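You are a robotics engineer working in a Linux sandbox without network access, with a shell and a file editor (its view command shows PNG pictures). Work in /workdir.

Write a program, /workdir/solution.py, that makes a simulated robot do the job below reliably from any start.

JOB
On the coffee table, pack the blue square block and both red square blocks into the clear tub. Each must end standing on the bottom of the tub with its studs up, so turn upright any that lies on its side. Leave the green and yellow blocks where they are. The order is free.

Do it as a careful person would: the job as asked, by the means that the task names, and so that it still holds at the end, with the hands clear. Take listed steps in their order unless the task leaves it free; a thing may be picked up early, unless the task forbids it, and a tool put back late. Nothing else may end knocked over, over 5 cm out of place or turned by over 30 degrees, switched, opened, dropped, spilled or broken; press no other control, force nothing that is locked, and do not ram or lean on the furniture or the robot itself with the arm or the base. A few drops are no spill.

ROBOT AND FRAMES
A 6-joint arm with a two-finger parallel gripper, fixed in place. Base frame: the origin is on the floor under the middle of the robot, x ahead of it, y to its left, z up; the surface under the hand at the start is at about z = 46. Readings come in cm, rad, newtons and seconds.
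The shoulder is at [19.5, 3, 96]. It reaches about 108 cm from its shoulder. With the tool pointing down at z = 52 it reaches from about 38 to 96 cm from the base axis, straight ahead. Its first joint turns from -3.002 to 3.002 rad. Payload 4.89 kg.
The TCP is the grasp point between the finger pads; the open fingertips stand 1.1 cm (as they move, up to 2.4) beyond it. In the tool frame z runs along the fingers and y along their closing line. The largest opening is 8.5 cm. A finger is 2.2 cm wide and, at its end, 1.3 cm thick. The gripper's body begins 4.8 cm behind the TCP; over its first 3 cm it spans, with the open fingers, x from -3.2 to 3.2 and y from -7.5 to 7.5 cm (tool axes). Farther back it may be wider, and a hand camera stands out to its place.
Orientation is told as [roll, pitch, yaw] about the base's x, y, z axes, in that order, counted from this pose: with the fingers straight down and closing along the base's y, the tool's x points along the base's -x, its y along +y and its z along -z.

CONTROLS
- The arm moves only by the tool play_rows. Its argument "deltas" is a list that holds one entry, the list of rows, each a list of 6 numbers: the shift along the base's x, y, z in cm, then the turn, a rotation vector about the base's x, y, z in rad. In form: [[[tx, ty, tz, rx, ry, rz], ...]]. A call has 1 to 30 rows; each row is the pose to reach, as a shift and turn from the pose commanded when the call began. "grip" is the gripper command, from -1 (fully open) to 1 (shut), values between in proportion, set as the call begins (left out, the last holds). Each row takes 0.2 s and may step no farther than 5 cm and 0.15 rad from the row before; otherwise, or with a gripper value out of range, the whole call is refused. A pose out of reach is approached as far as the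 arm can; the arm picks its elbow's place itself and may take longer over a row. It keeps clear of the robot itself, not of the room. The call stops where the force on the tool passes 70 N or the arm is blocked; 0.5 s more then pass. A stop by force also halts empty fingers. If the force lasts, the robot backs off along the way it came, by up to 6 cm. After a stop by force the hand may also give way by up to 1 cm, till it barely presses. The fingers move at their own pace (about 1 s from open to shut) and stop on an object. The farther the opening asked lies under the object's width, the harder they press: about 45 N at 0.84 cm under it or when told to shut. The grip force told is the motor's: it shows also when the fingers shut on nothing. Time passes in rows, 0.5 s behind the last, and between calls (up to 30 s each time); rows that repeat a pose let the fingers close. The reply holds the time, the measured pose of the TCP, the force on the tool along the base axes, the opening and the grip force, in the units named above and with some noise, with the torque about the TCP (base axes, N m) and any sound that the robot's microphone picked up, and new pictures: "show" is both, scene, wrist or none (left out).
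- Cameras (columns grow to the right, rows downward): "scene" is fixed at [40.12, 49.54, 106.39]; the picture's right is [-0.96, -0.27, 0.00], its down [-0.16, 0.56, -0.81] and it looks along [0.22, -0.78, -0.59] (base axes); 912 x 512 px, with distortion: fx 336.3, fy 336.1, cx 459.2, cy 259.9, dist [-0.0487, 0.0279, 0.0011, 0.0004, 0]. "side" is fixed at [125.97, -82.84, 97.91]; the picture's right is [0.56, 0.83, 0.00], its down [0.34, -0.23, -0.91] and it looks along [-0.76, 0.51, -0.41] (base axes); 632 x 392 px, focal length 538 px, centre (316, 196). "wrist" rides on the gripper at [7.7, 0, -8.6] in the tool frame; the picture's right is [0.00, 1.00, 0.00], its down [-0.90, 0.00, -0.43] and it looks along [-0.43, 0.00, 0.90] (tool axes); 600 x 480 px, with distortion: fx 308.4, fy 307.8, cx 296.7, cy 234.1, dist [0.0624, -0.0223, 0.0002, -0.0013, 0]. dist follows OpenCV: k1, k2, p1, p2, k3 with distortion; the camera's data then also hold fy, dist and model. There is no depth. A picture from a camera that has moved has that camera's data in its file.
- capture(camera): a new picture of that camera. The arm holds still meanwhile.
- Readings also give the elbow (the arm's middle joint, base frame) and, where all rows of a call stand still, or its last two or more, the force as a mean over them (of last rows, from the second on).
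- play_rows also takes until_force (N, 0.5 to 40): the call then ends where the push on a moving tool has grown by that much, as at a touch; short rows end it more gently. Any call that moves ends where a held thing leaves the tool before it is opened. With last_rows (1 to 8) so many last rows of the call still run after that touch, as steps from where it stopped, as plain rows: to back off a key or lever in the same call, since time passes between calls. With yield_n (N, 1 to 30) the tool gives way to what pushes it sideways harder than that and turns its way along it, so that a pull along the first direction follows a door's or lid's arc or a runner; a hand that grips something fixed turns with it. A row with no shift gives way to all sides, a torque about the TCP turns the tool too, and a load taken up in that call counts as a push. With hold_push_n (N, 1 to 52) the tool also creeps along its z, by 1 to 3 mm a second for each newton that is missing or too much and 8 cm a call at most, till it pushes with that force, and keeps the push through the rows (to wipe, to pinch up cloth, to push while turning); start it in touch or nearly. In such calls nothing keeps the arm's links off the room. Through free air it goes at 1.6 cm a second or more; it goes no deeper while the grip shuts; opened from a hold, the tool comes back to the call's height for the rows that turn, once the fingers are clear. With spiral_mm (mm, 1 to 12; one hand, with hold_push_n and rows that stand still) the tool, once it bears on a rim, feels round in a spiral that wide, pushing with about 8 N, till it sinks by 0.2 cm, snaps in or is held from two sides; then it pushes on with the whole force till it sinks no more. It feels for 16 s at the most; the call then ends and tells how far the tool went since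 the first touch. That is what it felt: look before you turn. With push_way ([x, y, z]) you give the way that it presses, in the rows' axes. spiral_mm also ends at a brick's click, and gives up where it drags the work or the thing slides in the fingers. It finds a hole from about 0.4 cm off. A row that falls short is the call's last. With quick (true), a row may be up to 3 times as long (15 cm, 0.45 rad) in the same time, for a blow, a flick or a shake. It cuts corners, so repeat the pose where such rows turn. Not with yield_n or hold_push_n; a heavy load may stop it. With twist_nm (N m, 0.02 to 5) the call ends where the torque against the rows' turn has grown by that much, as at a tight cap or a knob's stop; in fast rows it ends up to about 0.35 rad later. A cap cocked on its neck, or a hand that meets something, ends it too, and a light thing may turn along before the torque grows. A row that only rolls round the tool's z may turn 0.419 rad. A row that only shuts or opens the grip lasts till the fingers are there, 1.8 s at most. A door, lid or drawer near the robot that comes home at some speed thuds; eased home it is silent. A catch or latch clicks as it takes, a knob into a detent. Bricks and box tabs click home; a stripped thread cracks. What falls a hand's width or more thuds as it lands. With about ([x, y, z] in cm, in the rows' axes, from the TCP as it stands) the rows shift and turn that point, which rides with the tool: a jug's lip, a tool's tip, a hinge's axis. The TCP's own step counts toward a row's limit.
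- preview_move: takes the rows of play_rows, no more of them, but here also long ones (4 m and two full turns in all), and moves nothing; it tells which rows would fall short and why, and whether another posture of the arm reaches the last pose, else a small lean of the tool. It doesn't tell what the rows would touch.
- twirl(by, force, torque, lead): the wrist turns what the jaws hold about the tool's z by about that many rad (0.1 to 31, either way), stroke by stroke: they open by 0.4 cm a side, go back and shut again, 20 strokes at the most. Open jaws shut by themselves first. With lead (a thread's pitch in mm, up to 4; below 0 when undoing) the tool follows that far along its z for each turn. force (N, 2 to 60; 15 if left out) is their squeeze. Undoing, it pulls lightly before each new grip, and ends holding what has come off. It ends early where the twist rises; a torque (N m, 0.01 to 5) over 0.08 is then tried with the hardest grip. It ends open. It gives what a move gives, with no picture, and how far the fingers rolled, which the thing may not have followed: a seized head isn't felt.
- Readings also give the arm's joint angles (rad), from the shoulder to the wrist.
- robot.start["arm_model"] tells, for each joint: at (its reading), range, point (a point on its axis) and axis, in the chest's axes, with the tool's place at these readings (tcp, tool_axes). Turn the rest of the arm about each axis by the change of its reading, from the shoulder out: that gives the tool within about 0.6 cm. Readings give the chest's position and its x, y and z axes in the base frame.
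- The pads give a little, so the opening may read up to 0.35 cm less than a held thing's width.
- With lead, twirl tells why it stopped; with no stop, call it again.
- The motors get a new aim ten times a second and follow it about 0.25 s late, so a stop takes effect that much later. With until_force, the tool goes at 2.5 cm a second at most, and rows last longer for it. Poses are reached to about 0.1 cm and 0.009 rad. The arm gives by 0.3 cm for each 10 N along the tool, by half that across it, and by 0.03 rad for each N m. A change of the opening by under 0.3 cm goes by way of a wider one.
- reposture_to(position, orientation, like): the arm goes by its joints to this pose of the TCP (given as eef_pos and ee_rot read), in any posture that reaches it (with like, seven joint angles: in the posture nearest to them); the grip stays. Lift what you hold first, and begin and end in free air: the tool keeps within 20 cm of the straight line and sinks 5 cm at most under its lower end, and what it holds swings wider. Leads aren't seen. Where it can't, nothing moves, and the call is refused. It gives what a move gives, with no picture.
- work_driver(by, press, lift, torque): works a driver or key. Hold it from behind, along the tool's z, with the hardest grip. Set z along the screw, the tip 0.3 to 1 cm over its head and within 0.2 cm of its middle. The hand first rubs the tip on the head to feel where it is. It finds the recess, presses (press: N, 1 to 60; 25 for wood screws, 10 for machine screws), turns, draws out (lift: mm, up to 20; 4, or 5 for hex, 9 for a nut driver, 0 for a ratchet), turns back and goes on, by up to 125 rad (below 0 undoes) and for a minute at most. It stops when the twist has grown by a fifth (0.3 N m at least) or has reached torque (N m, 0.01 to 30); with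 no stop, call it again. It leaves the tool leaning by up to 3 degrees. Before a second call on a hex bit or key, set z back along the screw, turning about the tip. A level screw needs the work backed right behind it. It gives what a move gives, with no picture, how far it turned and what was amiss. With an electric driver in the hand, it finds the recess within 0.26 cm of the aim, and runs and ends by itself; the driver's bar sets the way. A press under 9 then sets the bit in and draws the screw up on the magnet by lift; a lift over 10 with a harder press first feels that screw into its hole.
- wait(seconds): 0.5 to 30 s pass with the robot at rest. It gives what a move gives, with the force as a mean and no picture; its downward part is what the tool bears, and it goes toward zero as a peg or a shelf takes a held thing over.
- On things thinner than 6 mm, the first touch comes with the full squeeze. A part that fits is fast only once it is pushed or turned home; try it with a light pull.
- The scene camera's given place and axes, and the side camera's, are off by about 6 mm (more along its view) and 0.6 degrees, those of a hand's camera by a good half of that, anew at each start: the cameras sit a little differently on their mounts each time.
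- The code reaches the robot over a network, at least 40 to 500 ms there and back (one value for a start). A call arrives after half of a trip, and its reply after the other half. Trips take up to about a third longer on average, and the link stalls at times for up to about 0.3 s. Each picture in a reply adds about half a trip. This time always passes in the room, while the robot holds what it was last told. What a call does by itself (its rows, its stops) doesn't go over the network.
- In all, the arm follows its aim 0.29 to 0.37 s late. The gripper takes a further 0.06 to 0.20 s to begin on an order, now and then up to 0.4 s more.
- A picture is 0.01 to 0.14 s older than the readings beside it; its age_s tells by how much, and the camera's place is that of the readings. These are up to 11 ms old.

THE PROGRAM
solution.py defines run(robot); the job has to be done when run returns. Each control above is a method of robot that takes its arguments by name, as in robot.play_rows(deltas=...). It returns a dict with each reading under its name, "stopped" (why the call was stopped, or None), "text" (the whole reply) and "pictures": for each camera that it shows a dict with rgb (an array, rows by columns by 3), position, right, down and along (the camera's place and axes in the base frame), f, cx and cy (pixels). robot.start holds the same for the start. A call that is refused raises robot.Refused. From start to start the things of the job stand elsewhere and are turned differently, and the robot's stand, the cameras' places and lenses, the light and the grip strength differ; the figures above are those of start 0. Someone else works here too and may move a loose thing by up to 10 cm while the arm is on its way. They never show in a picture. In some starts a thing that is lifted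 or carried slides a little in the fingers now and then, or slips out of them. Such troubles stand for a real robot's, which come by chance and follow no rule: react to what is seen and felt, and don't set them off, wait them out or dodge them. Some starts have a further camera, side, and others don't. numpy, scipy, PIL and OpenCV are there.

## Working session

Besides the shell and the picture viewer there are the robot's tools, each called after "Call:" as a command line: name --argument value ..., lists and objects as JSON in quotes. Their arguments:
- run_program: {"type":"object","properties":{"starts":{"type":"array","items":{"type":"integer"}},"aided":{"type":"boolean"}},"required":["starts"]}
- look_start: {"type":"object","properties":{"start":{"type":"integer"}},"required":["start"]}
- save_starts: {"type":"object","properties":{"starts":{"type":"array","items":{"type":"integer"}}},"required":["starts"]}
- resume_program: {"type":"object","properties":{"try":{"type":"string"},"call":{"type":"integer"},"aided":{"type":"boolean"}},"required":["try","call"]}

Start 0 reads:
t: 0.0
eef_pos: [31.34, -51.73, 71.23]
ee_rot: [0.0, 0.0, 0.0]
ft_force: [0.8, 0.3, 0.0]
ft_torque: [0.01, 0.01, 0.01]
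width: 8.52
grip_force: 0.1
joint angles: [-1.351, 0.668, 0.0, 1.948, 2.616, 1.571, -1.351]
elbow: [12.56, -25.73, 129.34]
chest position: [-0.01, -0.0, 95.97]
chest axes: [[1.0, 0.0002, 0.0], [-0.0002, 1.0, 0.0], [0.0, 0.0, 1.0]]
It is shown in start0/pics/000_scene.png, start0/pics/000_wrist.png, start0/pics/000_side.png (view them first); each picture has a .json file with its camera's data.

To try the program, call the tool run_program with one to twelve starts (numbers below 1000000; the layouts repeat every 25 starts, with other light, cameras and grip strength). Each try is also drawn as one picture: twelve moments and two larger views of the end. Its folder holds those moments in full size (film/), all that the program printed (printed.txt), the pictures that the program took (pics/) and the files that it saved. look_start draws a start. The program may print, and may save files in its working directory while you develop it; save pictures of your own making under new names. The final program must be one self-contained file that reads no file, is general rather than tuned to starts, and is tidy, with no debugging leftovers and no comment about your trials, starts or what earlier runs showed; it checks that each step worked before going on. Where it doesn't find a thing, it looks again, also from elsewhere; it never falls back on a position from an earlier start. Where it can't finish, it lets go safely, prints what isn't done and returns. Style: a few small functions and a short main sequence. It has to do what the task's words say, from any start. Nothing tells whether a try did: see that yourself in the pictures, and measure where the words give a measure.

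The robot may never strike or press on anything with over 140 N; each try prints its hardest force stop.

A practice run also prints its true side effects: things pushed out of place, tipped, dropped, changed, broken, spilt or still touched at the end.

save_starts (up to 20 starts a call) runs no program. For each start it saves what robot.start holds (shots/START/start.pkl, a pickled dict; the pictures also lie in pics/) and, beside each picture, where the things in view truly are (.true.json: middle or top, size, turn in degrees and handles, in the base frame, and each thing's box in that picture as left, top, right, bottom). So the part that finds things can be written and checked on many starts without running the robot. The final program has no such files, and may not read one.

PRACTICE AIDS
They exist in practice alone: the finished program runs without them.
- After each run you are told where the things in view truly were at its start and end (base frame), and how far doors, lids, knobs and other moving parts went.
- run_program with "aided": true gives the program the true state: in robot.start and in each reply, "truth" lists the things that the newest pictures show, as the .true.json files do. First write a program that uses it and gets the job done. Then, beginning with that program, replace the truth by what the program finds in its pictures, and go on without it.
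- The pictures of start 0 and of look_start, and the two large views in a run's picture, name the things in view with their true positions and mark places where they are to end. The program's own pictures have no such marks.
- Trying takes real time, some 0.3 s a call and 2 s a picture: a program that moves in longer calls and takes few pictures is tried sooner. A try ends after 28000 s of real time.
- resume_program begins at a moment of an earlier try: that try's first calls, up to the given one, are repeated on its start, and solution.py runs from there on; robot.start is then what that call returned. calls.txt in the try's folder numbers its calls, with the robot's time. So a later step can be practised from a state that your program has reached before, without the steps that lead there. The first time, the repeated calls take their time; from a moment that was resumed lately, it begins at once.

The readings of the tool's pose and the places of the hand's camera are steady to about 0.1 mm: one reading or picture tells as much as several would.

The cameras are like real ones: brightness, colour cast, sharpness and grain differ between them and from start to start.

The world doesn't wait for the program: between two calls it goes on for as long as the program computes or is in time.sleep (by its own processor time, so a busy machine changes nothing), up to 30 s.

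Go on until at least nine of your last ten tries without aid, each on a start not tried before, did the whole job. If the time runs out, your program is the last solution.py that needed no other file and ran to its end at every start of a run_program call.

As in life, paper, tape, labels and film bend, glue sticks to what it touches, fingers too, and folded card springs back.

```bash
cd /workdir; ls -laR . | head -50; cat start0/pics/*.json; nproc; free -g; python3 -c "import cv2, scipy, numpy; print(cv2.__version__, scipy.__version__, numpy.__version__)"; python3 --version; pip list 2>/dev/null
```

```text
.:
total 16
drwxr-xr-x  4 agent agent 4096 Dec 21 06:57 .
drwxr-xr-x 22 root  root  4096 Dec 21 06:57 ..
drwxr-xr-x  2 agent agent 4096 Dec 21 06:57 pics
drwxr-xr-x  3 agent agent 4096 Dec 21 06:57 start0

./pics:
total 8
drwxr-xr-x 2 agent agent 4096 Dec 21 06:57 .
drwxr-xr-x 4 agent agent 4096 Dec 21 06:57 ..

./start0:
total 12
drwxr-xr-x 3 agent agent 4096 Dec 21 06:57 .
drwxr-xr-x 4 agent agent 4096 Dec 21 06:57 ..
drwxr-xr-x 2 agent agent 4096 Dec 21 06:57 pics

./start0/pics:
total 1308
drwxr-xr-x 2 agent agent   4096 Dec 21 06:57 .
drwxr-xr-x 3 agent agent   4096 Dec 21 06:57 ..
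-rw-r--r-- 1 agent agent    275 Jan  1  1970 000_scene.json
-rw-r--r-- 1 agent agent 605535 Jan  1  1970 000_scene.png
-rw-r--r-- 1 agent agent    196 Jan  1  1970 000_side.json
-rw-r--r-- 1 agent agent 351433 Jan  1  1970 000_side.png
-rw-r--r-- 1 agent agent    272 Jan  1  1970 000_wrist.json
-rw-r--r-- 1 agent agent 358888 Jan  1  1970 000_wrist.png
{"position": [40.12, 49.54, 106.39], "right": [-0.9626, -0.2708, 0.0], "down": [-0.1587, 0.5641, -0.8104], "along": [0.2194, -0.7801, -0.5859], "f": 336.3, "cx": 459.2, "cy": 259.9, "fy": 336.1, "dist": [-0.0487, 0.0279, 0.0011, 0.0004, 0], "model": "radial", "age_s": 0.091}{"position": [125.97, -82.84, 97.91], "right": [0.5551, 0.8318, 0.0], "down": [0.3376, -0.2253, -0.9139], "along": [-0.7602, 0.5073, -0.4059], "f": 538.5, "cx": 316.0, "cy": 196.0, "age_s": 0.058}{"position": [23.64, -51.78, 79.82], "right": [0.0007, 1.0, 0.0008], "down": [0.9024, -0.0009, 0.4309], "along": [0.4309, 0.0004, -0.9024], "f": 308.4, "cx": 296.7, "cy": 234.1, "fy": 307.8, "dist": [0.0624, -0.0223, 0.0002, -0.0013, 0], "model": "radial", "age_s": 0.039}2
               total        used        free      shared  buff/cache   available
Mem:               3           0           3           0           0           3
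Swap:              0           0           0
4.12.0 1.16.1 2.3.5
Python 3.13.15
```

View /workdir/start0/pics/000_scene.png

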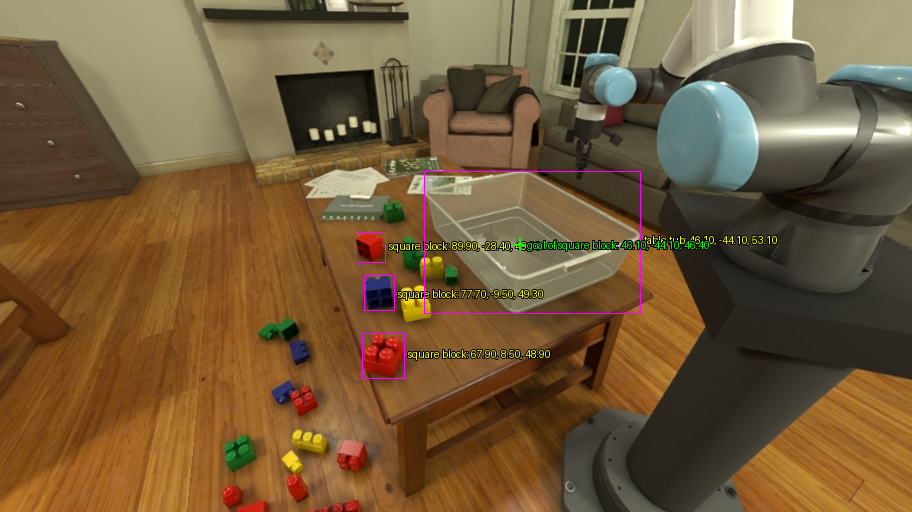

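View /workdir/start0/pics/000_wrist.png

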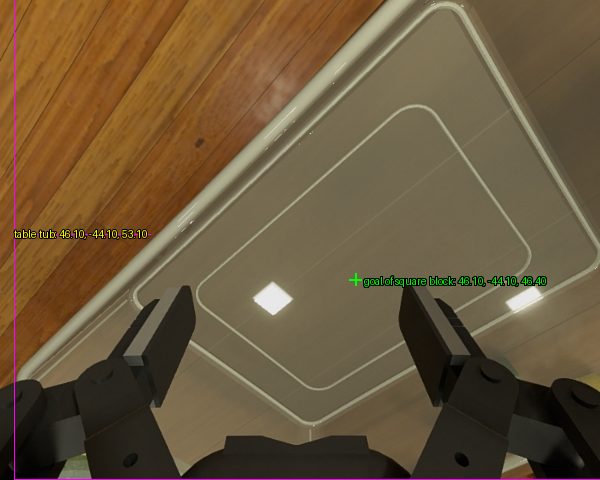

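View /workdir/start0/pics/000_side.png

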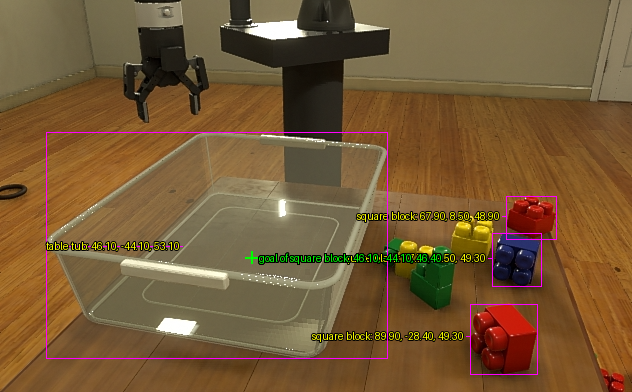

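Call:
save_starts --starts '[0,1,2,3,4,5,6,7,8,9,10,11,12,13,14]'

```text
shots/0: start.pkl, pics/000_scene.true.json, pics/000_wrist.true.json, pics/000_side.true.json
shots/1: start.pkl, pics/000_scene.true.json, pics/000_wrist.true.json, pics/000_side.true.json
shots/2: start.pkl, pics/000_scene.true.json, pics/000_wrist.true.json, pics/000_side.true.json
shots/3: start.pkl, pics/000_scene.true.json, pics/000_wrist.true.json, pics/000_side.true.json
shots/4: start.pkl, pics/000_scene.true.json, pics/000_wrist.true.json, pics/000_side.true.json
shots/5: start.pkl, pics/000_scene.true.json, pics/000_wrist.true.json, pics/000_side.true.json
shots/6: start.pkl, pics/000_scene.true.json, pics/000_wrist.true.json, pics/000_side.true.json
shots/7: start.pkl, pics/000_scene.true.json, pics/000_wrist.true.json, pics/000_side.true.json
shots/8: start.pkl, pics/000_scene.true.json, pics/000_wrist.true.json, pics/000_side.true.json
shots/9: start.pkl, pics/000_scene.true.json, pics/000_wrist.true.json, pics/000_side.true.json
shots/10: start.pkl, pics/000_scene.true.json, pics/000_wrist.true.json, pics/000_side.true.json
shots/11: start.pkl, pics/000_scene.true.json, pics/000_wrist.true.json, pics/000_side.true.json
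shots/12: start.pkl, pics/000_scene.true.json, pics/000_wrist.true.json, pics/000_side.true.json
shots/13: start.pkl, pics/000_scene.true.json, pics/000_wrist.true.json, pics/000_side.true.json
shots/14: start.pkl, pics/000_scene.true.json, pics/000_wrist.true.json, pics/000_side.true.json
```

```bash
cd /workdir; ls -R shots/0; cat shots/0/pics/*.true.json; python3 -c "
import pickle
s=pickle.load(open('shots/0/start.pkl','rb'))
for k,v in s.items():
    if k=='pictures':
        for c,p in v.items(): print(c,{a:(b if a!='rgb' else b.shape) for a,b in p.items()})
    else: print(k,v)
"
```

```text
shots/0:
pics
start.pkl

shots/0/pics:
000_scene.json
000_scene.png
000_scene.true.json
000_side.json
000_side.png
000_side.true.json
000_wrist.json
000_wrist.png
000_wrist.true.json
{"time_s": 0.0, "things": [{"name": "square block", "centre": [77.7, -9.5, 49.3], "size": [6.6, 6.6, 5.8], "yaw": -152.0, "tilt": 90, "foot_top_z": [46.0, 52.6], "box": [364, 275, 394, 310]}, {"name": "tub", "top": [46.1, -44.1, 46.4], "size": [37.7, 49.7], "yaw": -138.0}, {"name": "square block", "centre": [89.9, -28.4, 49.3], "size": [6.6, 6.6, 5.8], "yaw": 159.0, "tilt": 90, "foot_top_z": [46.0, 52.6], "box": [355, 232, 385, 262]}, {"name": "square block", "centre": [67.9, 8.5, 48.9], "size": [6.6, 6.6, 5.8], "yaw": 1.0, "tilt": 0, "foot_top_z": [46.0, 51.8], "box": [362, 333, 404, 378]}, {"name": "table tub", "centre": [46.1, -44.1, 53.1], "size": [43.3, 57.3, 14.3], "yaw": -138.0, "tilt": 0, "foot_top_z": [46.0, 60.3], "handles": [[27.3, -23.6, 59.2], [64.9, -64.7, 59.2]], "box": [424, 171, 640, 313]}]}{"time_s": 0.0, "things": [{"name": "square block", "centre": [77.7, -9.5, 49.3], "size": [6.6, 6.6, 5.8], "yaw": -152.0, "tilt": 90, "foot_top_z": [46.0, 52.6], "box": [492, 233, 541, 286]},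 {"name": "tub", "top": [46.1, -44.1, 46.4], "size": [37.7, 49.7], "yaw": -138.0}, {"name": "square block", "centre": [89.9, -28.4, 49.3], "size": [6.6, 6.6, 5.8], "yaw": 159.0, "tilt": 90, "foot_top_z": [46.0, 52.6], "box": [470, 304, 537, 374]}, {"name": "square block", "centre": [67.9, 8.5, 48.9], "size": [6.6, 6.6, 5.8], "yaw": 1.0, "tilt": 0, "foot_top_z": [46.0, 51.8], "box": [506, 196, 556, 239]}, {"name": "table tub", "centre": [46.1, -44.1, 53.1], "size": [43.3, 57.3, 14.3], "yaw": -138.0, "tilt": 0, "foot_top_z": [46.0, 60.3], "handles": [[27.3, -23.6, 59.2], [64.9, -64.7, 59.2]], "box": [46, 132, 387, 358]}]}{"time_s": 0.0, "things": [{"name": "square block", "centre": [77.7, -9.5, 49.3], "size": [6.6, 6.6, 5.8], "yaw": -152.0, "tilt": 90, "foot_top_z": [46.0, 52.6]}, {"name": "tub", "top": [46.1, -44.1, 46.4], "size": [37.7, 49.7], "yaw": -138.0}, {"name": "square block", "centre": [89.9, -28.4, 49.3], "size": [6.6, 6.6, 5.8], "yaw": 159.0, "tilt": 90, "foot_top_z": [46.0, 52.6]}, {"name": "square block", "centre": [67.9, 8.5, 48.9], "size": [6.6, 6.6, 5.8], "yaw": 1.0, "tilt": 0, "foot_top_z": [46.0, 51.8]}, {"name": "table tub", "centre": [46.1, -44.1, 53.1], "size": [43.3, 57.3, 14.3], "yaw": -138.0, "tilt": 0, "foot_top_z": [46.0, 60.3], "handles": [[27.3, -23.6, 59.2], [64.9, -64.7, 59.2]], "box": [14, -16, 609, 479]}]}stopped None
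text t: 0.0
eef_pos: [31.34, -51.73, 71.23]
ee_rot: [0.0, 0.0, 0.0]
ft_force: [0.8, 0.3, 0.0]
ft_torque: [0.01, 0.01, 0.01]
width: 8.52
grip_force: 0.1
joint angles: [-1.351, 0.668, 0.0, 1.948, 2.616, 1.571, -1.351]
elbow: [12.56, -25.73, 129.34]
chest position: [-0.01, -0.0, 95.97]
chest axes: [[1.0, 0.0002, 0.0], [-0.0002, 1.0, 0.0], [0.0, 0.0, 1.0]]
t 0.0
eef_pos [31.34, -51.73, 71.23]
ee_rot [0.0, 0.0, 0.0]
ft_force [0.8, 0.3, 0.0]
ft_torque [0.01, 0.01, 0.01]
width 8.52
grip_force 0.1
joint angles [-1.351, 0.668, 0.0, 1.948, 2.616, 1.571, -1.351]
elbow [12.56, -25.73, 129.34]
chest position [-0.01, -0.0, 95.97]
chest axes [[1.0, 0.0002, 0.0], [-0.0002, 1.0, 0.0], [0.0, 0.0, 1.0]]
scene {'position': array([ 40.12,  49.54, 106.39]), 'right': array([-0.9626, -0.2708,  0.    ]), 'down': array([-0.1587,  0.5641, -0.8104]), 'along': array([ 0.2194, -0.7801, -0.5859]), 'f': 336.3, 'cx': 459.2, 'cy': 259.9, 'fy': 336.1, 'dist': array([-0.0487,  0.0279,  0.0011,  0.0004,  0.    ]), 'model': 'radial', 'age_s': 0.091, 'rgb': (512, 912, 3)}
wrist {'position': array([ 23.64, -51.78,  79.82]), 'right': array([7.e-04, 1.e+00, 8.e-04]), 'down': array([ 9.024e-01, -9.000e-04,  4.309e-01]), 'along': array([ 4.309e-01,  4.000e-04, -9.024e-01]), 'f': 308.4, 'cx': 296.7, 'cy': 234.1, 'fy': 307.8, 'dist': array([ 0.0624, -0.0223,  0.0002, -0.0013,  0.    ]), 'model': 'radial', 'age_s': 0.039, 'rgb': (480, 600, 3)}
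side {'position': array([125.97, -82.84,  97.91]), 'right': array([0.5551, 0.8318, 0.    ]), 'down': array([ 0.3376, -0.2253, -0.9139]), 'along': array([-0.7602,  0.5073, -0.4059]), 'f': 538.5, 'cx': 316.0, 'cy': 196.0, 'age_s': 0.058, 'rgb': (392, 632, 3)}
arm_model {'at': [-1.35036, 0.66829, 0.0, 1.94726, 2.61572, 1.5708, -1.35054], 'range': [[-2.96706, 2.96706], [-1.65806, 1.95477], [0.0, 0.0], [0.03491, 2.86234], [-1.15192, 4.76475], [-2.96706, 2.96706], [-3.05433, 3.05433]], 'point': [[6.0, 0.0, 0.0], [19.47, 3.02, 0.0], [19.47, 3.02, 0.0], [12.44, -25.55, 33.36], [16.75, -44.75, -0.55], [29.14, -41.97, -0.55], [31.33, -51.73, -10.55]], 'axis': [[0.0, 0.0, 1.0], [0.9758, 0.2187, 0.0], [0.0, 0.0, 0.0], [0.9758, 0.2187, 0.0], [-0.9758, -0.2187, 0.0], [-0.2187, 0.9758, 0.0], [0.0, 0.0, -1.0]], 'slides': [False, False, False, False, False, False, False], 'tcp': [31.33, -51.73, -24.75], 'tool_axes': [[-1.0, -0.0002, 0.0], [-0.0002, 1.0, 0.0], [0.0, 0.0, -1.0]]}
```

```bash
cd /workdir; python3 -c "
import pickle,json,glob
for i in range(15):
    s=pickle.load(open(f'shots/{i}/start.pkl','rb'))
    print(i,s['eef_pos'],s['ee_rot'],s['joint angles'],s['chest position'],list(s['pictures']), s['pictures']['scene']['position'],s['pictures']['scene']['along'], s['pictures']['scene']['f'],s['pictures']['wrist']['f'], s['arm_model']['point'][:2])
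    t=json.load(open(f'shots/{i}/pics/000_scene.true.json'))
    for th in t['things']: print('    ',{k:v for k,v in th.items() if k not in('handles','box')})
"
python3 -c "
import cv2,numpy as np
for k in range(3):
    ims=[cv2.imread(f'shots/{i}/pics/000_scene.png') for i in range(k*6,min(15,k*6+6))]
    while len(ims)<6: ims.append(ims[0]*0)
    cv2.imwrite(f'pics/m{k}.png',np.vstack([np.hstack(ims[j:j+2]) for j in (0,2,4)]))
"
```

```text
0 [31.34, -51.73, 71.23] [0.0, 0.0, 0.0] [-1.351, 0.668, 0.0, 1.948, 2.616, 1.571, -1.351] [-0.01, -0.0, 95.97] ['scene', 'wrist', 'side'] [ 40.12  49.54 106.39] [ 0.2194 -0.7801 -0.5859] 336.3 308.4 [[6.0, 0.0, 0.0], [19.47, 3.02, 0.0]]
     {'name': 'square block', 'centre': [77.7, -9.5, 49.3], 'size': [6.6, 6.6, 5.8], 'yaw': -152.0, 'tilt': 90, 'foot_top_z': [46.0, 52.6]}
     {'name': 'tub', 'top': [46.1, -44.1, 46.4], 'size': [37.7, 49.7], 'yaw': -138.0}
     {'name': 'square block', 'centre': [89.9, -28.4, 49.3], 'size': [6.6, 6.6, 5.8], 'yaw': 159.0, 'tilt': 90, 'foot_top_z': [46.0, 52.6]}
     {'name': 'square block', 'centre': [67.9, 8.5, 48.9], 'size': [6.6, 6.6, 5.8], 'yaw': 1.0, 'tilt': 0, 'foot_top_z': [46.0, 51.8]}
     {'name': 'table tub', 'centre': [46.1, -44.1, 53.1], 'size': [43.3, 57.3, 14.3], 'yaw': -138.0, 'tilt': 0, 'foot_top_z': [46.0, 60.3]}
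1 [51.41, -22.45, 71.79] [0.0, -0.001, 0.0] [-0.728, 0.569, 0.0, 2.154, 2.723, 1.571, -0.728] [-0.0, -0.0, 96.0] ['scene', 'wrist', 'side'] [ 40.11  49.5  106.44] [ 0.174  -0.8531 -0.492 ] 445.5 308.4 [[6.0, 0.0, 0.0], [15.17, 10.31, 0.0]]
     {'name': 'square block', 'centre': [74.1, -13.0, 49.3], 'size': [6.6, 6.6, 5.8], 'yaw': -152.0, 'tilt': 90, 'foot_top_z': [46.0, 52.6]}
     {'name': 'tub', 'top': [42.6, -47.7, 46.4], 'size': [37.7, 49.7], 'yaw': -138.0}
     {'name': 'square block', 'centre': [86.4, -32.0, 49.3], 'size': [6.6, 6.6, 5.8], 'yaw': 159.0, 'tilt': 90, 'foot_top_z': [46.0, 52.6]}
     {'name': 'square block', 'centre': [58.6, 4.2, 48.9], 'size': [6.6, 6.6, 5.8], 'yaw': 7.0, 'tilt': 0, 'foot_top_z': [46.0, 51.8]}
     {'name': 'one-stud block', 'centre': [58.7, -26.9, 47.6], 'size': [3.3, 3.3, 5.8], 'yaw': -160.0, 'tilt': 90, 'foot_top_z': [46.0, 49.3]}
     {'name': 'two-stud block', 'centre': [64.5, -26.9, 48.9], 'size': [6.6, 3.3, 5.8], 'yaw': -154.0, 'tilt': 0, 'foot_top_z': [46.0, 51.8]}
     {'name': 'square block', 'centre': [63.8, -12.0, 48.9], 'size': [6.6, 6.6, 5.8], 'yaw': -149.0, 'tilt': 0, 'foot_top_z': [46.0, 51.8]}
     {'name': 'one-stud block', 'centre': [72.2, -29.6, 52.9], 'size': [3.3, 3.3, 5.8], 'yaw': 177.0, 'tilt': 0, 'foot_top_z': [50.0, 55.8]}
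     {'name': 'two-stud block', 'centre': [70.6, -29.5, 48.9], 'size': [6.6, 3.3, 5.8], 'yaw': 177.0, 'tilt': 0, 'foot_top_z': [46.0, 51.8]}
     {'name': 'table tub', 'centre': [42.6, -47.7, 53.1], 'size': [43.3, 57.3, 14.3], 'yaw': -138.0, 'tilt': 0, 'foot_top_z': [46.0, 60.3]}
2 [33.44, -37.27, 74.77] [0.0, 0.0, 0.0] [-1.23, 0.435, 0.0, 2.274, 2.709, 1.571, -1.23] [-0.01, 0.02, 96.0] ['scene', 'wrist', 'side'] [ 22.2   64.67 122.29] [ 0.3388 -0.5699 -0.7486] 410.7 308.4 [[6.0, 0.0, 0.0], [19.01, 4.61, 0.0]]
     {'name': 'square block', 'centre': [77.7, -9.5, 49.3], 'size': [6.6, 6.6, 5.8], 'yaw': -152.0, 'tilt': 90, 'foot_top_z': [46.0, 52.6]}
     {'name': 'tub', 'top': [46.1, -44.1, 46.4], 'size': [37.7, 49.7], 'yaw': -138.0}
     {'name': 'square block', 'centre': [89.9, -28.4, 49.3], 'size': [6.6, 6.6, 5.8], 'yaw': 159.0, 'tilt': 90, 'foot_top_z': [46.0, 52.6]}
     {'name': 'square block', 'centre': [69.4, 8.1, 48.9], 'size': [6.6, 6.6, 5.8], 'yaw': 80.0, 'tilt': 0, 'foot_top_z': [46.0, 51.8]}
     {'name': 'table tub', 'centre': [46.1, -44.1, 53.1], 'size': [43.3, 57.3, 14.3], 'yaw': -138.0, 'tilt': 0, 'foot_top_z': [46.0, 60.3]}
     {'name': 'one-stud block', 'centre': [62.3, -23.4, 47.6], 'size': [3.3, 3.3, 5.8], 'yaw': -160.0, 'tilt': 90, 'foot_top_z': [46.0, 49.3]}
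3 [52.44, 18.96, 79.66] [0.0, 0.0, 0.0] [0.117, 0.37, 0.0, 2.145, 2.515, 1.571, 0.117] [-0.01, 0.0, 96.0] ['scene', 'wrist', 'side'] [ 22.1  -64.69 122.25] [ 0.181   0.5372 -0.8238] 309.2 308.4 [[6.0, 0.0, 0.0], [4.39, 13.71, 0.0]]
     {'name': 'square block', 'centre': [74.1, -13.0, 49.3], 'size': [6.6, 6.6, 5.8], 'yaw': -152.0, 'tilt': 90, 'foot_top_z': [46.0, 52.6]}
     {'name': 'tub', 'top': [42.6, -47.7, 46.4], 'size': [37.7, 49.7], 'yaw': -138.0}
     {'name': 'square block', 'centre': [86.4, -32.0, 49.3], 'size': [6.6, 6.6, 5.8], 'yaw': 159.0, 'tilt': 90, 'foot_top_z': [46.0, 52.6]}
     {'name': 'square block', 'centre': [52.8, 1.8, 48.9], 'size': [6.6, 6.6, 5.8], 'yaw': -179.0, 'tilt': 0, 'foot_top_z': [46.0, 51.8]}
     {'name': 'square block', 'centre': [63.8, -12.0, 48.9], 'size': [6.6, 6.6, 5.8], 'yaw': -149.0, 'tilt': 0, 'foot_top_z': [46.0, 51.8]}
4 [60.99, -2.14, 70.54] [0.0, 0.0, 0.0] [-0.284, 0.653, 0.0, 2.025, 2.676, 1.571, -0.284] [-0.02, 0.01, 96.01] ['scene', 'wrist', 'side'] [ 21.87  64.64 122.28] [-0.2136 -0.6043 -0.7676] 352.6 308.4 [[6.0, 0.0, 0.0], [9.88, 13.24, 0.0]]
     {'name': 'square block', 'centre': [81.2, -13.0, 49.3], 'size': [6.6, 6.6, 5.8], 'yaw': -152.0, 'tilt': 90, 'foot_top_z': [46.0, 52.6]}
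     {'name': 'tub', 'top': [46.6, -48.0, 46.4], 'size': [37.7, 49.7], 'yaw': 41.0}
     {'name': 'square block', 'centre': [93.4, -32.0, 49.3], 'size': [6.6, 6.6, 5.8], 'yaw': 159.0, 'tilt': 90, 'foot_top_z': [46.0, 52.6]}
     {'name': 'square block', 'centre': [74.9, 1.2, 48.9], 'size': [6.6, 6.6, 5.8], 'yaw': 93.0, 'tilt': 0, 'foot_top_z': [46.0, 51.8]}
     {'name': 'square block', 'centre': [70.9, -12.0, 48.9], 'size': [6.6, 6.6, 5.8], 'yaw': -149.0, 'tilt': 0, 'foot_top_z': [46.0, 51.8]}
     {'name': 'two-stud block', 'centre': [71.6, -26.9, 48.9], 'size': [6.6, 3.3, 5.8], 'yaw': -154.0, 'tilt': 0, 'foot_top_z': [46.0, 51.8]}
     {'name': 'one-stud block', 'centre': [65.8, -26.9, 47.6], 'size': [3.3, 3.3, 5.8], 'yaw': -160.0, 'tilt': 90, 'foot_top_z': [46.0, 49.3]}
     {'name': 'one-stud block', 'centre': [79.3, -29.6, 52.9], 'size': [3.3, 3.3, 5.8], 'yaw': 177.0, 'tilt': 0, 'foot_top_z': [50.0, 55.8]}
     {'name': 'two-stud block', 'centre': [77.7, -29.5, 48.9], 'size': [6.6, 3.3, 5.8], 'yaw': 177.0, 'tilt': 0, 'foot_top_z': [46.0, 51.8]}
5 [50.07, -1.65, 75.69] [0.0, 0.0, 0.0] [-0.346, 0.377, 0.0, 2.334, 2.71, 1.571, -0.347] [0.01, 0.0, 96.02] ['scene', 'wrist', 'side'] [ 40.07  49.57 122.34] [ 0.1165 -0.7252 -0.6786] 382.0 308.4 [[6.0, 0.0, 0.0], [10.68, 12.98, 0.0]]
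     {'name': 'square block', 'centre': [70.6, -9.5, 49.3], 'size': [6.6, 6.6, 5.8], 'yaw': -152.0, 'tilt': 90, 'foot_top_z': [46.0, 52.6]}
     {'name': 'tub', 'top': [39.0, -44.1, 46.4], 'size': [37.7, 49.7], 'yaw': -138.0}
     {'name': 'square block', 'centre': [82.8, -28.4, 49.3], 'size': [6.6, 6.6, 5.8], 'yaw': 159.0, 'tilt': 90, 'foot_top_z': [46.0, 52.6]}
     {'name': 'square block', 'centre': [42.3, -1.1, 48.9], 'size': [6.6, 6.6, 5.8], 'yaw': -74.0, 'tilt': 0, 'foot_top_z': [46.0, 51.8]}
     {'name': 'square block', 'centre': [60.2, -8.4, 48.9], 'size': [6.6, 6.6, 5.8], 'yaw': -149.0, 'tilt': 0, 'foot_top_z': [46.0, 51.8]}
     {'name': 'two-stud block', 'centre': [61.0, -23.4, 48.9], 'size': [6.6, 3.3, 5.8], 'yaw': -154.0, 'tilt': 0, 'foot_top_z': [46.0, 51.8]}
     {'name': 'one-stud block', 'centre': [55.2, -23.4, 47.6], 'size': [3.3, 3.3, 5.8], 'yaw': -160.0, 'tilt': 90, 'foot_top_z': [46.0, 49.3]}
     {'name': 'one-stud block', 'centre': [68.7, -26.1, 52.9], 'size': [3.3, 3.3, 5.8], 'yaw': 177.0, 'tilt': 0, 'foot_top_z': [50.0, 55.8]}
     {'name': 'two-stud block', 'centre': [67.1, -26.0, 48.9], 'size': [6.6, 3.3, 5.8], 'yaw': 177.0, 'tilt': 0, 'foot_top_z': [46.0, 51.8]}
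6 [49.47, -13.06, 75.87] [0.0, 0.0, 0.0] [-0.592, 0.391, 0.0, 2.297, 2.688, 1.571, -0.592] [0.01, 0.0, 96.0] ['scene', 'wrist', 'side'] [  5.38 -65.01 122.29] [ 0.6572 -0.015  -0.7535] 329.3 308.4 [[6.0, 0.0, 0.0], [13.69, 11.46, 0.0]]
     {'name': 'square block', 'centre': [74.1, -13.0, 49.3], 'size': [6.6, 6.6, 5.8], 'yaw': -152.0, 'tilt': 90, 'foot_top_z': [46.0, 52.6]}
     {'name': 'tub', 'top': [42.6, -47.7, 46.4], 'size': [37.7, 49.7], 'yaw': -138.0}
     {'name': 'square block', 'centre': [86.4, -32.0, 49.3], 'size': [6.6, 6.6, 5.8], 'yaw': 159.0, 'tilt': 90, 'foot_top_z': [46.0, 52.6]}
     {'name': 'square block', 'centre': [58.5, 6.4, 48.9], 'size': [6.6, 6.6, 5.8], 'yaw': -10.0, 'tilt': 0, 'foot_top_z': [46.0, 51.8]}
     {'name': 'square block', 'centre': [63.8, -12.0, 48.9], 'size': [6.6, 6.6, 5.8], 'yaw': -149.0, 'tilt': 0, 'foot_top_z': [46.0, 51.8]}
     {'name': 'one-stud block', 'centre': [58.7, -26.9, 47.6], 'size': [3.3, 3.3, 5.8], 'yaw': -160.0, 'tilt': 90, 'foot_top_z': [46.0, 49.3]}
     {'name': 'two-stud block', 'centre': [64.5, -26.9, 48.9], 'size': [6.6, 3.3, 5.8], 'yaw': -154.0, 'tilt': 0, 'foot_top_z': [46.0, 51.8]}
     {'name': 'one-stud block', 'centre': [72.2, -29.6, 52.9], 'size': [3.3, 3.3, 5.8], 'yaw': 177.0, 'tilt': 0, 'foot_top_z': [50.0, 55.8]}
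     {'name': 'two-stud block', 'centre': [70.6, -29.5, 48.9], 'size': [6.6, 3.3, 5.8], 'yaw': 177.0, 'tilt': 0, 'foot_top_z': [46.0, 51.8]}
     {'name': 'table tub', 'centre': [42.6, -47.7, 53.1], 'size': [43.3, 57.3, 14.3], 'yaw': -138.0, 'tilt': 0, 'foot_top_z': [46.0, 60.3]}
7 [42.44, -47.55, 79.89] [0.0, 0.0, 0.0] [-1.143, 0.531, 0.0, 1.855, 2.388, 1.571, -1.143] [0.0, 0.01, 96.01] ['scene', 'wrist', 'side'] [ 39.92  64.54 106.38] [-0.1489 -0.7881 -0.5972] 336.1 308.4 [[6.0, 0.0, 0.0], [18.55, 5.73, 0.0]]
     {'name': 'square block', 'centre': [74.1, -13.0, 49.3], 'size': [6.6, 6.6, 5.8], 'yaw': -152.0, 'tilt': 90, 'foot_top_z': [46.0, 52.6]}
     {'name': 'tub', 'top': [42.6, -47.7, 46.4], 'size': [37.7, 49.7], 'yaw': -138.0}
     {'name': 'square block', 'centre': [86.4, -32.0, 49.3], 'size': [6.6, 6.6, 5.8], 'yaw': 159.0, 'tilt': 90, 'foot_top_z': [46.0, 52.6]}
     {'name': 'square block', 'centre': [61.1, 9.1, 48.9], 'size': [6.6, 6.6, 5.8], 'yaw': 152.0, 'tilt': 0, 'foot_top_z': [46.0, 51.8]}
     {'name': 'table tub', 'centre': [42.6, -47.7, 53.1], 'size': [43.3, 57.3, 14.3], 'yaw': -138.0, 'tilt': 0, 'foot_top_z': [46.0, 60.3]}
     {'name': 'one-stud block', 'centre': [58.7, -26.9, 47.6], 'size': [3.3, 3.3, 5.8], 'yaw': -160.0, 'tilt': 90, 'foot_top_z': [46.0, 49.3]}
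     {'name': 'two-stud block', 'centre': [64.5, -26.9, 48.9], 'size': [6.6, 3.3, 5.8], 'yaw': -154.0, 'tilt': 0, 'foot_top_z': [46.0, 51.8]}
     {'name': 'one-stud block', 'centre': [72.2, -29.6, 52.9], 'size': [3.3, 3.3, 5.8], 'yaw': 177.0, 'tilt': 0, 'foot_top_z': [50.0, 55.8]}
8 [41.7, -17.47, 78.38] [0.0, 0.0, 0.0] [-0.799, 0.223, 0.0, 2.442, 2.665, 1.571, -0.799] [-0.01, 0.0, 96.0] ['scene', 'wrist', 'side'] [ 40.22 -64.67 122.31] [ 0.3772  0.5669 -0.7323] 392.7 308.4 [[6.0, 0.0, 0.0], [15.89, 9.62, 0.0]]
     {'name': 'square block', 'centre': [86.0, -31.7, 49.3], 'size': [6.6, 6.6, 5.8], 'yaw': 118.0, 'tilt': 90, 'foot_top_z': [46.0, 52.6]}
     {'name': 'tub', 'top': [56.6, 8.5, 46.4], 'size': [37.7, 49.7], 'yaw': -49.0}
     {'name': 'square block', 'centre': [67.0, -43.9, 49.3], 'size': [6.6, 6.6, 5.8], 'yaw': 69.0, 'tilt': 90, 'foot_top_z': [46.0, 52.6]}
     {'name': 'square block', 'centre': [93.8, -11.4, 48.9], 'size': [6.6, 6.6, 5.8], 'yaw': 154.0, 'tilt': 0, 'foot_top_z': [46.0, 51.8]}
     {'name': 'one-stud block', 'centre': [69.3, -29.8, 52.9], 'size': [3.3, 3.3, 5.8], 'yaw': 87.0, 'tilt': 0, 'foot_top_z': [50.0, 55.8]}
     {'name': 'table tub', 'centre': [56.6, 8.5, 53.1], 'size': [43.3, 57.3, 14.3], 'yaw': -49.0, 'tilt': 0, 'foot_top_z': [46.0, 60.3]}
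     {'name': 'two-stud block', 'centre': [69.4, -28.2, 48.9], 'size': [6.6, 3.3, 5.8], 'yaw': 87.0, 'tilt': 0, 'foot_top_z': [46.0, 51.8]}
     {'name': 'square block', 'centre': [42.8, -47.2, 48.9], 'size': [6.6, 6.6, 5.8], 'yaw': 129.0, 'tilt': 0, 'foot_top_z': [46.0, 51.8]}
     {'name': 'two-stud block', 'centre': [72.0, -22.1, 48.9], 'size': [6.6, 3.3, 5.8], 'yaw': 116.0, 'tilt': 0, 'foot_top_z': [46.0, 51.8]}
     {'name': 'one-stud block', 'centre': [72.1, -16.3, 47.6], 'size': [3.3, 3.3, 5.8], 'yaw': 110.0, 'tilt': 90, 'foot_top_z': [46.0, 49.3]}
9 [34.45, -36.41, 73.62] [0.0, 0.0, 0.0] [-1.203, 0.464, 0.0, 2.279, 2.744, 1.571, -1.203] [-0.0, -0.01, 96.0] ['scene', 'wrist', 'side'] [ 39.72  49.52 106.52] [-0.4761 -0.8089 -0.345 ] 287.2 308.4 [[6.0, 0.0, 0.0], [18.87, 4.97, 0.0]]
     {'name': 'square block', 'centre': [74.1, -13.0, 49.3], 'size': [6.6, 6.6, 5.8], 'yaw': -152.0, 'tilt': 90, 'foot_top_z': [46.0, 52.6]}
     {'name': 'tub', 'top': [45.0, -52.5, 46.4], 'size': [37.7, 49.7], 'yaw': 48.0}
     {'name': 'square block', 'centre': [86.4, -32.0, 49.3], 'size': [6.6, 6.6, 5.8], 'yaw': 159.0, 'tilt': 90, 'foot_top_z': [46.0, 52.6]}
     {'name': 'square block', 'centre': [50.3, -14.4, 48.9], 'size': [6.6, 6.6, 5.8], 'yaw': 8.0, 'tilt': 0, 'foot_top_z': [46.0, 51.8]}
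     {'name': 'table tub', 'centre': [45.0, -52.5, 53.1], 'size': [43.3, 57.3, 14.3], 'yaw': 48.0, 'tilt': 0, 'foot_top_z': [46.0, 60.3]}
     {'name': 'one-stud block', 'centre': [58.7, -26.9, 47.6], 'size': [3.3, 3.3, 5.8], 'yaw': -160.0, 'tilt': 90, 'foot_top_z': [46.0, 49.3]}
     {'name': 'two-stud block', 'centre': [64.5, -26.9, 48.9], 'size': [6.6, 3.3, 5.8], 'yaw': -154.0, 'tilt': 0, 'foot_top_z': [46.0, 51.8]}
     {'name': 'one-stud block', 'centre': [72.2, -29.6, 52.9], 'size': [3.3, 3.3, 5.8], 'yaw': 177.0, 'tilt': 0, 'foot_top_z': [50.0, 55.8]}
     {'name': 'two-stud block', 'centre': [70.6, -29.5, 48.9], 'size': [6.6, 3.3, 5.8], 'yaw': 177.0, 'tilt': 0, 'foot_top_z': [46.0, 51.8]}
10 [24.92, -46.51, 78.09] [0.0, 0.0, 0.0] [-1.456, 0.407, 0.0, 2.152, 2.56, 1.571, -1.456] [0.01, 0.01, 96.0] ['scene', 'wrist', 'side'] [ 39.91  64.47 106.49] [-0.1452 -0.8994 -0.4124] 338.6 308.4 [[6.0, 0.0, 0.0], [19.71, 1.6, 0.0]]
     {'name': 'square block', 'centre': [74.1, -13.0, 49.3], 'size': [6.6, 6.6, 5.8], 'yaw': -152.0, 'tilt': 90, 'foot_top_z': [46.0, 52.6]}
     {'name': 'tub', 'top': [42.6, -47.7, 46.4], 'size': [37.7, 49.7], 'yaw': -138.0}
     {'name': 'square block', 'centre': [86.4, -32.0, 49.3], 'size': [6.6, 6.6, 5.8], 'yaw': 159.0, 'tilt': 90, 'foot_top_z': [46.0, 52.6]}
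     {'name': 'square block', 'centre': [51.9, -2.1, 48.9], 'size': [6.6, 6.6, 5.8], 'yaw': -52.0, 'tilt': 0, 'foot_top_z': [46.0, 51.8]}
     {'name': 'table tub', 'centre': [42.6, -47.7, 53.1], 'size': [43.3, 57.3, 14.3], 'yaw': -138.0, 'tilt': 0, 'foot_top_z': [46.0, 60.3]}
11 [53.79, -9.14, 76.22] [0.0, 0.0, 0.0] [-0.468, 0.429, 0.0, 2.204, 2.634, 1.571, -0.468] [-0.02, 0.0, 96.0] ['scene', 'wrist', 'side'] [ 22.42 -64.94 122.33] [ 0.7233  0.1018 -0.683 ] 287.2 308.4 [[6.0, 0.0, 0.0], [12.22, 12.32, 0.0]]
     {'name': 'square block', 'centre': [74.1, -13.0, 49.3], 'size': [6.6, 6.6, 5.8], 'yaw': -152.0, 'tilt': 90, 'foot_top_z': [46.0, 52.6]}
     {'name': 'tub', 'top': [42.6, -47.7, 46.4], 'size': [37.7, 49.7], 'yaw': -138.0}
     {'name': 'square block', 'centre': [86.4, -32.0, 49.3], 'size': [6.6, 6.6, 5.8], 'yaw': 159.0, 'tilt': 90, 'foot_top_z': [46.0, 52.6]}
     {'name': 'square block', 'centre': [87.4, -18.2, 48.9], 'size': [6.6, 6.6, 5.8], 'yaw': 141.0, 'tilt': 0, 'foot_top_z': [46.0, 51.8]}
     {'name': 'square block', 'centre': [63.8, -12.0, 48.9], 'size': [6.6, 6.6, 5.8], 'yaw': -149.0, 'tilt': 0, 'foot_top_z': [46.0, 51.8]}
     {'name': 'two-stud block', 'centre': [64.5, -26.9, 48.9], 'size': [6.6, 3.3, 5.8], 'yaw': -154.0, 'tilt': 0, 'foot_top_z': [46.0, 51.8]}
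     {'name': 'one-stud block', 'centre': [58.7, -26.9, 47.6], 'size': [3.3, 3.3, 5.8], 'yaw': -160.0, 'tilt': 90, 'foot_top_z': [46.0, 49.3]}
     {'name': 'one-stud block', 'centre': [72.2, -29.6, 52.9], 'size': [3.3, 3.3, 5.8], 'yaw': 177.0, 'tilt': 0, 'foot_top_z': [50.0, 55.8]}
     {'name': 'two-stud block', 'centre': [70.6, -29.5, 48.9], 'size': [6.6, 3.3, 5.8], 'yaw': 177.0, 'tilt': 0, 'foot_top_z': [46.0, 51.8]}
12 [50.82, -24.15, 79.6] [0.0, 0.0, 0.0] [-0.761, 0.384, 0.0, 2.124, 2.508, 1.571, -0.761] [-0.01, 0.01, 96.0] ['scene', 'wrist', 'side'] [ 22.09 -64.75 122.21] [ 0.162   0.4378 -0.8844] 325.6 308.4 [[6.0, 0.0, 0.0], [15.51, 10.0, 0.0]]
     {'name': 'square block', 'centre': [74.1, -13.0, 49.3], 'size': [6.6, 6.6, 5.8], 'yaw': -152.0, 'tilt': 90, 'foot_top_z': [46.0, 52.6]}
     {'name': 'tub', 'top': [42.6, -47.7, 46.4], 'size': [37.7, 49.7], 'yaw': -138.0}
     {'name': 'square block', 'centre': [86.4, -32.0, 49.3], 'size': [6.6, 6.6, 5.8], 'yaw': 159.0, 'tilt': 90, 'foot_top_z': [46.0, 52.6]}
     {'name': 'square block', 'centre': [58.0, 2.1, 48.9], 'size': [6.6, 6.6, 5.8], 'yaw': 140.0, 'tilt': 0, 'foot_top_z': [46.0, 51.8]}
     {'name': 'one-stud block', 'centre': [58.7, -26.9, 47.6], 'size': [3.3, 3.3, 5.8], 'yaw': -160.0, 'tilt': 90, 'foot_top_z': [46.0, 49.3]}
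     {'name': 'two-stud block', 'centre': [64.5, -26.9, 48.9], 'size': [6.6, 3.3, 5.8], 'yaw': -154.0, 'tilt': 0, 'foot_top_z': [46.0, 51.8]}
     {'name': 'one-stud block', 'centre': [72.2, -29.6, 52.9], 'size': [3.3, 3.3, 5.8], 'yaw': 177.0, 'tilt': 0, 'foot_top_z': [50.0, 55.8]}
     {'name': 'square block', 'centre': [63.8, -12.0, 48.9], 'size': [6.6, 6.6, 5.8], 'yaw': -149.0, 'tilt': 0, 'foot_top_z': [46.0, 51.8]}
     {'name': 'two-stud block', 'centre': [70.6, -29.5, 48.9], 'size': [6.6, 3.3, 5.8], 'yaw': 177.0, 'tilt': 0, 'foot_top_z': [46.0, 51.8]}
     {'name': 'table tub', 'centre': [42.6, -47.7, 53.1], 'size': [43.3, 57.3, 14.3], 'yaw': -138.0, 'tilt': 0, 'foot_top_z': [46.0, 60.3]}
13 [28.24, -39.32, 74.08] [0.0, 0.0, 0.0] [-1.358, 0.438, 0.0, 2.307, 2.747, 1.571, -1.358] [-0.0, -0.0, 96.01] ['scene', 'wrist', 'side'] [ 40.18  49.62 122.32] [ 0.2993 -0.6563 -0.6926] 397.3 308.4 [[6.0, 0.0, 0.0], [19.49, 2.92, 0.0]]
     {'name': 'square block', 'centre': [81.2, -6.0, 49.3], 'size': [6.6, 6.6, 5.8], 'yaw': -152.0, 'tilt': 90, 'foot_top_z': [46.0, 52.6]}
     {'name': 'tub', 'top': [49.6, -40.6, 46.4], 'size': [37.7, 49.7], 'yaw': -138.0}
     {'name': 'square block', 'centre': [93.4, -24.9, 49.3], 'size': [6.6, 6.6, 5.8], 'yaw': 159.0, 'tilt': 90, 'foot_top_z': [46.0, 52.6]}
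     {'name': 'square block', 'centre': [63.6, 4.5, 48.9], 'size': [6.6, 6.6, 5.8], 'yaw': 46.0, 'tilt': 0, 'foot_top_z': [46.0, 51.8]}
     {'name': 'table tub', 'centre': [49.6, -40.6, 53.1], 'size': [43.3, 57.3, 14.3], 'yaw': -138.0, 'tilt': 0, 'foot_top_z': [46.0, 60.3]}
14 [46.6, -11.27, 80.58] [0.0, 0.0, 0.0] [-0.595, 0.202, 0.0, 2.361, 2.564, 1.571, -0.595] [0.03, 0.01, 96.0] ['scene', 'wrist', 'side'] [ 22.12  49.49 106.45] [ 0.2087 -0.8562 -0.4726] 320.5 308.4 [[6.0, 0.0, 0.0], [13.73, 11.43, 0.0]]
     {'name': 'square block', 'centre': [77.7, -9.5, 49.3], 'size': [6.6, 6.6, 5.8], 'yaw': -152.0, 'tilt': 90, 'foot_top_z': [46.0, 52.6]}
     {'name': 'tub', 'top': [46.1, -44.1, 46.4], 'size': [37.7, 49.7], 'yaw': -138.0}
     {'name': 'square block', 'centre': [89.9, -28.4, 49.3], 'size': [6.6, 6.6, 5.8], 'yaw': 159.0, 'tilt': 90, 'foot_top_z': [46.0, 52.6]}
     {'name': 'square block', 'centre': [67.2, 7.4, 48.9], 'size': [6.6, 6.6, 5.8], 'yaw': 82.0, 'tilt': 0, 'foot_top_z': [46.0, 51.8]}
     {'name': 'square block', 'centre': [67.3, -8.4, 48.9], 'size': [6.6, 6.6, 5.8], 'yaw': -149.0, 'tilt': 0, 'foot_top_z': [46.0, 51.8]}
     {'name': 'one-stud block', 'centre': [62.3, -23.4, 47.6], 'size': [3.3, 3.3, 5.8], 'yaw': -160.0, 'tilt': 90, 'foot_top_z': [46.0, 49.3]}
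     {'name': 'two-stud block', 'centre': [68.0, -23.4, 48.9], 'size': [6.6, 3.3, 5.8], 'yaw': -154.0, 'tilt': 0, 'foot_top_z': [46.0, 51.8]}
     {'name': 'one-stud block', 'centre': [75.8, -26.1, 52.9], 'size': [3.3, 3.3, 5.8], 'yaw': 177.0, 'tilt': 0, 'foot_top_z': [50.0, 55.8]}
     {'name': 'table tub', 'centre': [46.1, -44.1, 53.1], 'size': [43.3, 57.3, 14.3], 'yaw': -138.0, 'tilt': 0, 'foot_top_z': [46.0, 60.3]}
     {'name': 'two-stud block', 'centre': [74.1, -26.0, 48.9], 'size': [6.6, 3.3, 5.8], 'yaw': 177.0, 'tilt': 0, 'foot_top_z': [46.0, 51.8]}
```

View /workdir/pics/m0.png

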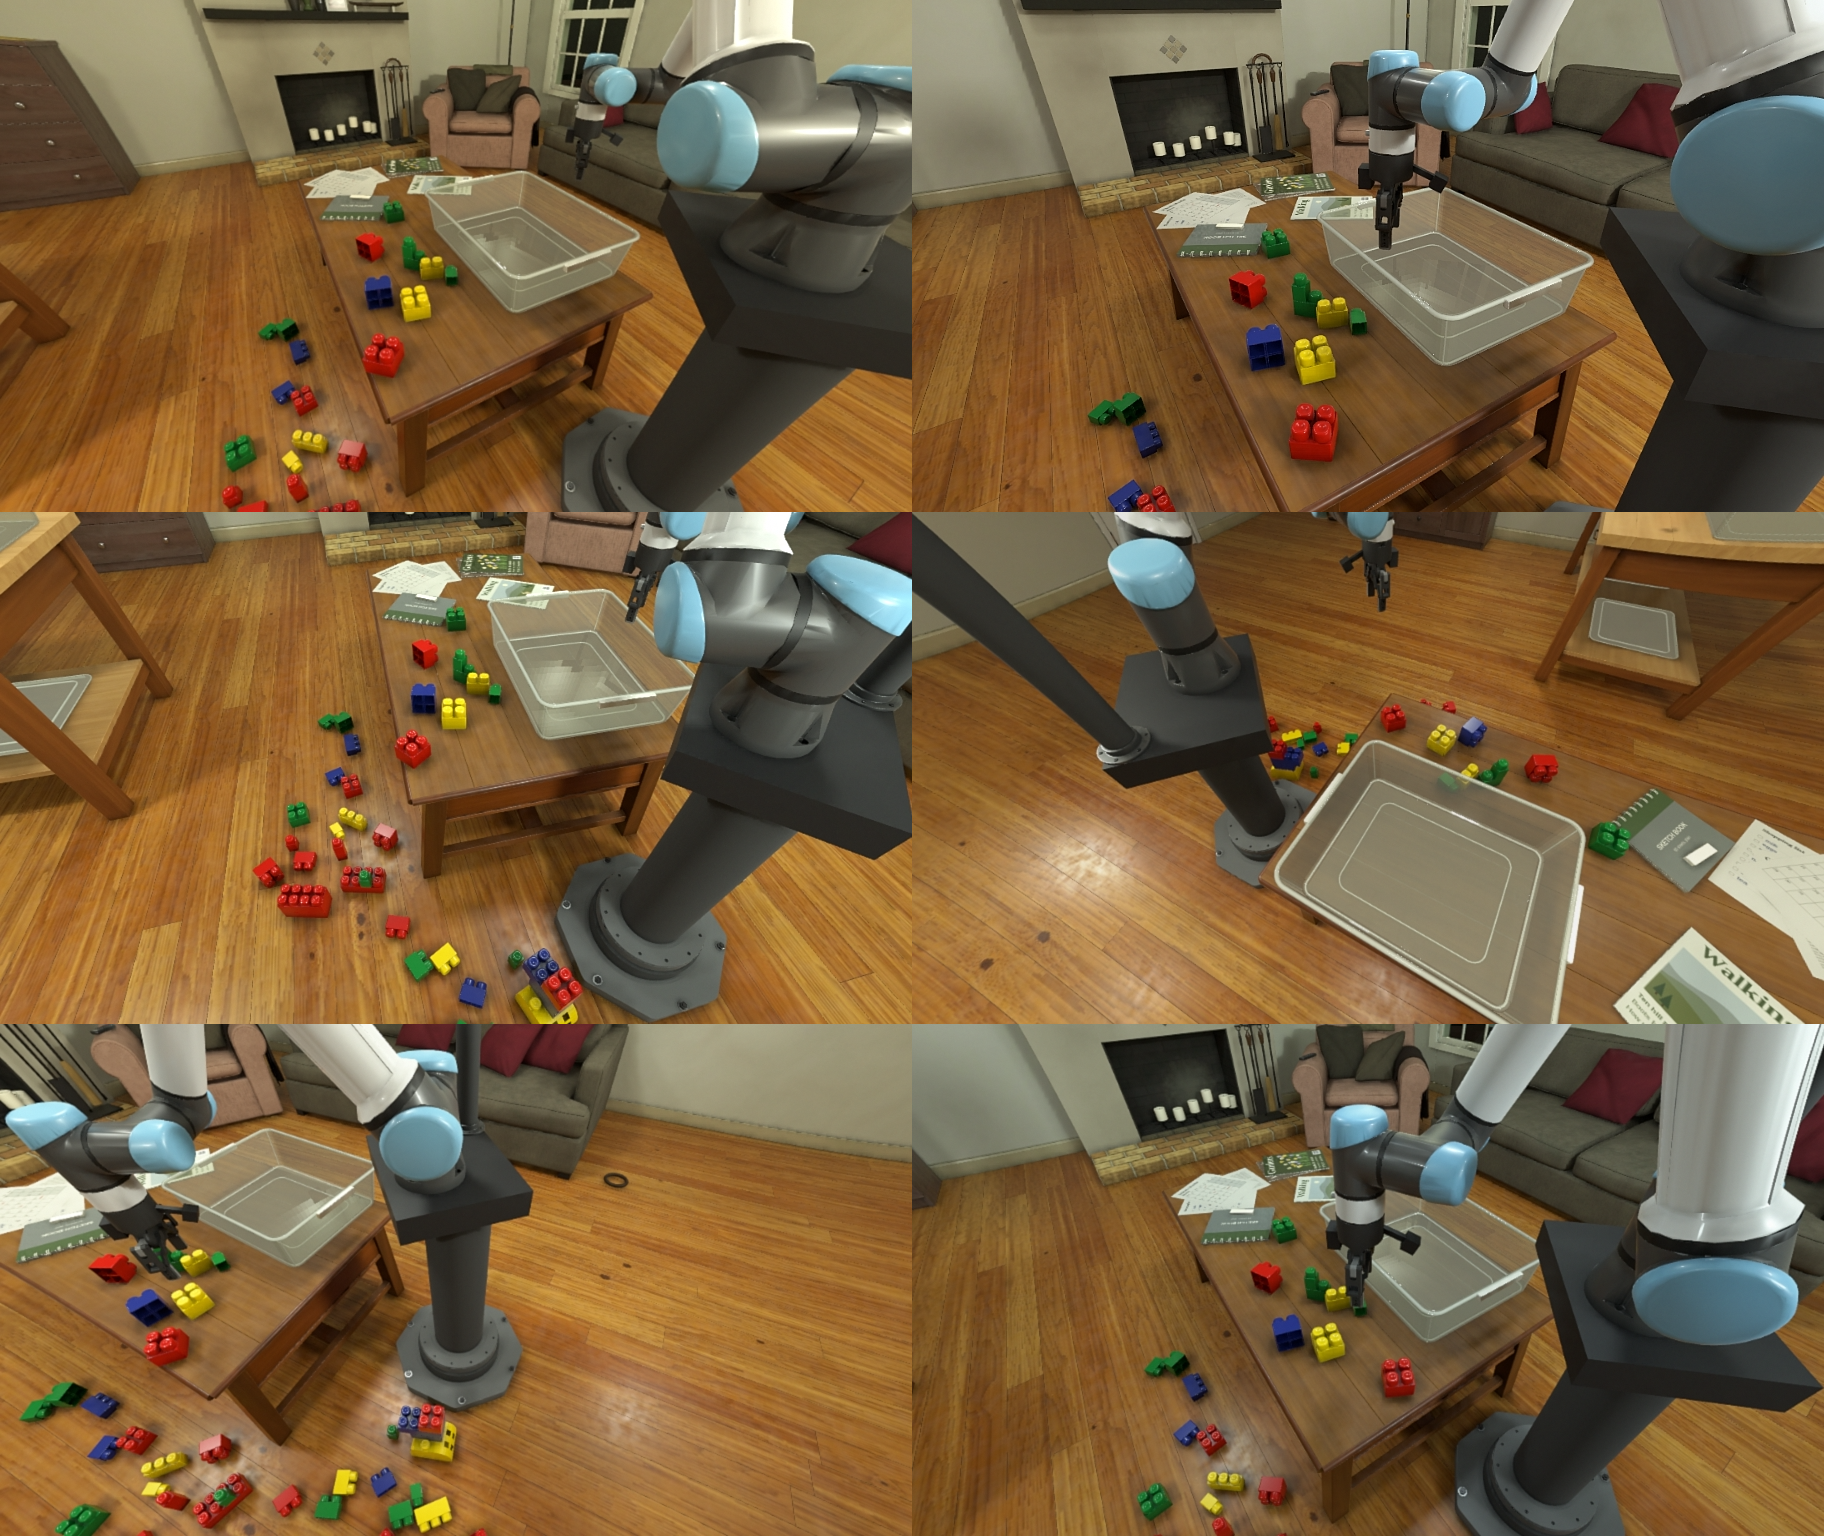

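```bash
cd /workdir; python3 -c "
import cv2,numpy as np
ims=[cv2.resize(cv2.imread(f'shots/{i}/pics/000_scene.png'),None,fx=.66,fy=.66,interpolation=cv2.INTER_AREA) for i in range(6,15)]
cv2.imwrite(f'pics/m1.png',np.vstack([np.hstack(ims[j:j+3]) for j in (0,3,6)]))
ims=[cv2.imread(f'shots/{i}/pics/000_wrist.png') for i in (1,4,5,6,8,11)]
cv2.imwrite(f'pics/m2.png',np.vstack([np.hstack(ims[j:j+3]) for j in (0,3)]))
"
```

```text
(no output)
```

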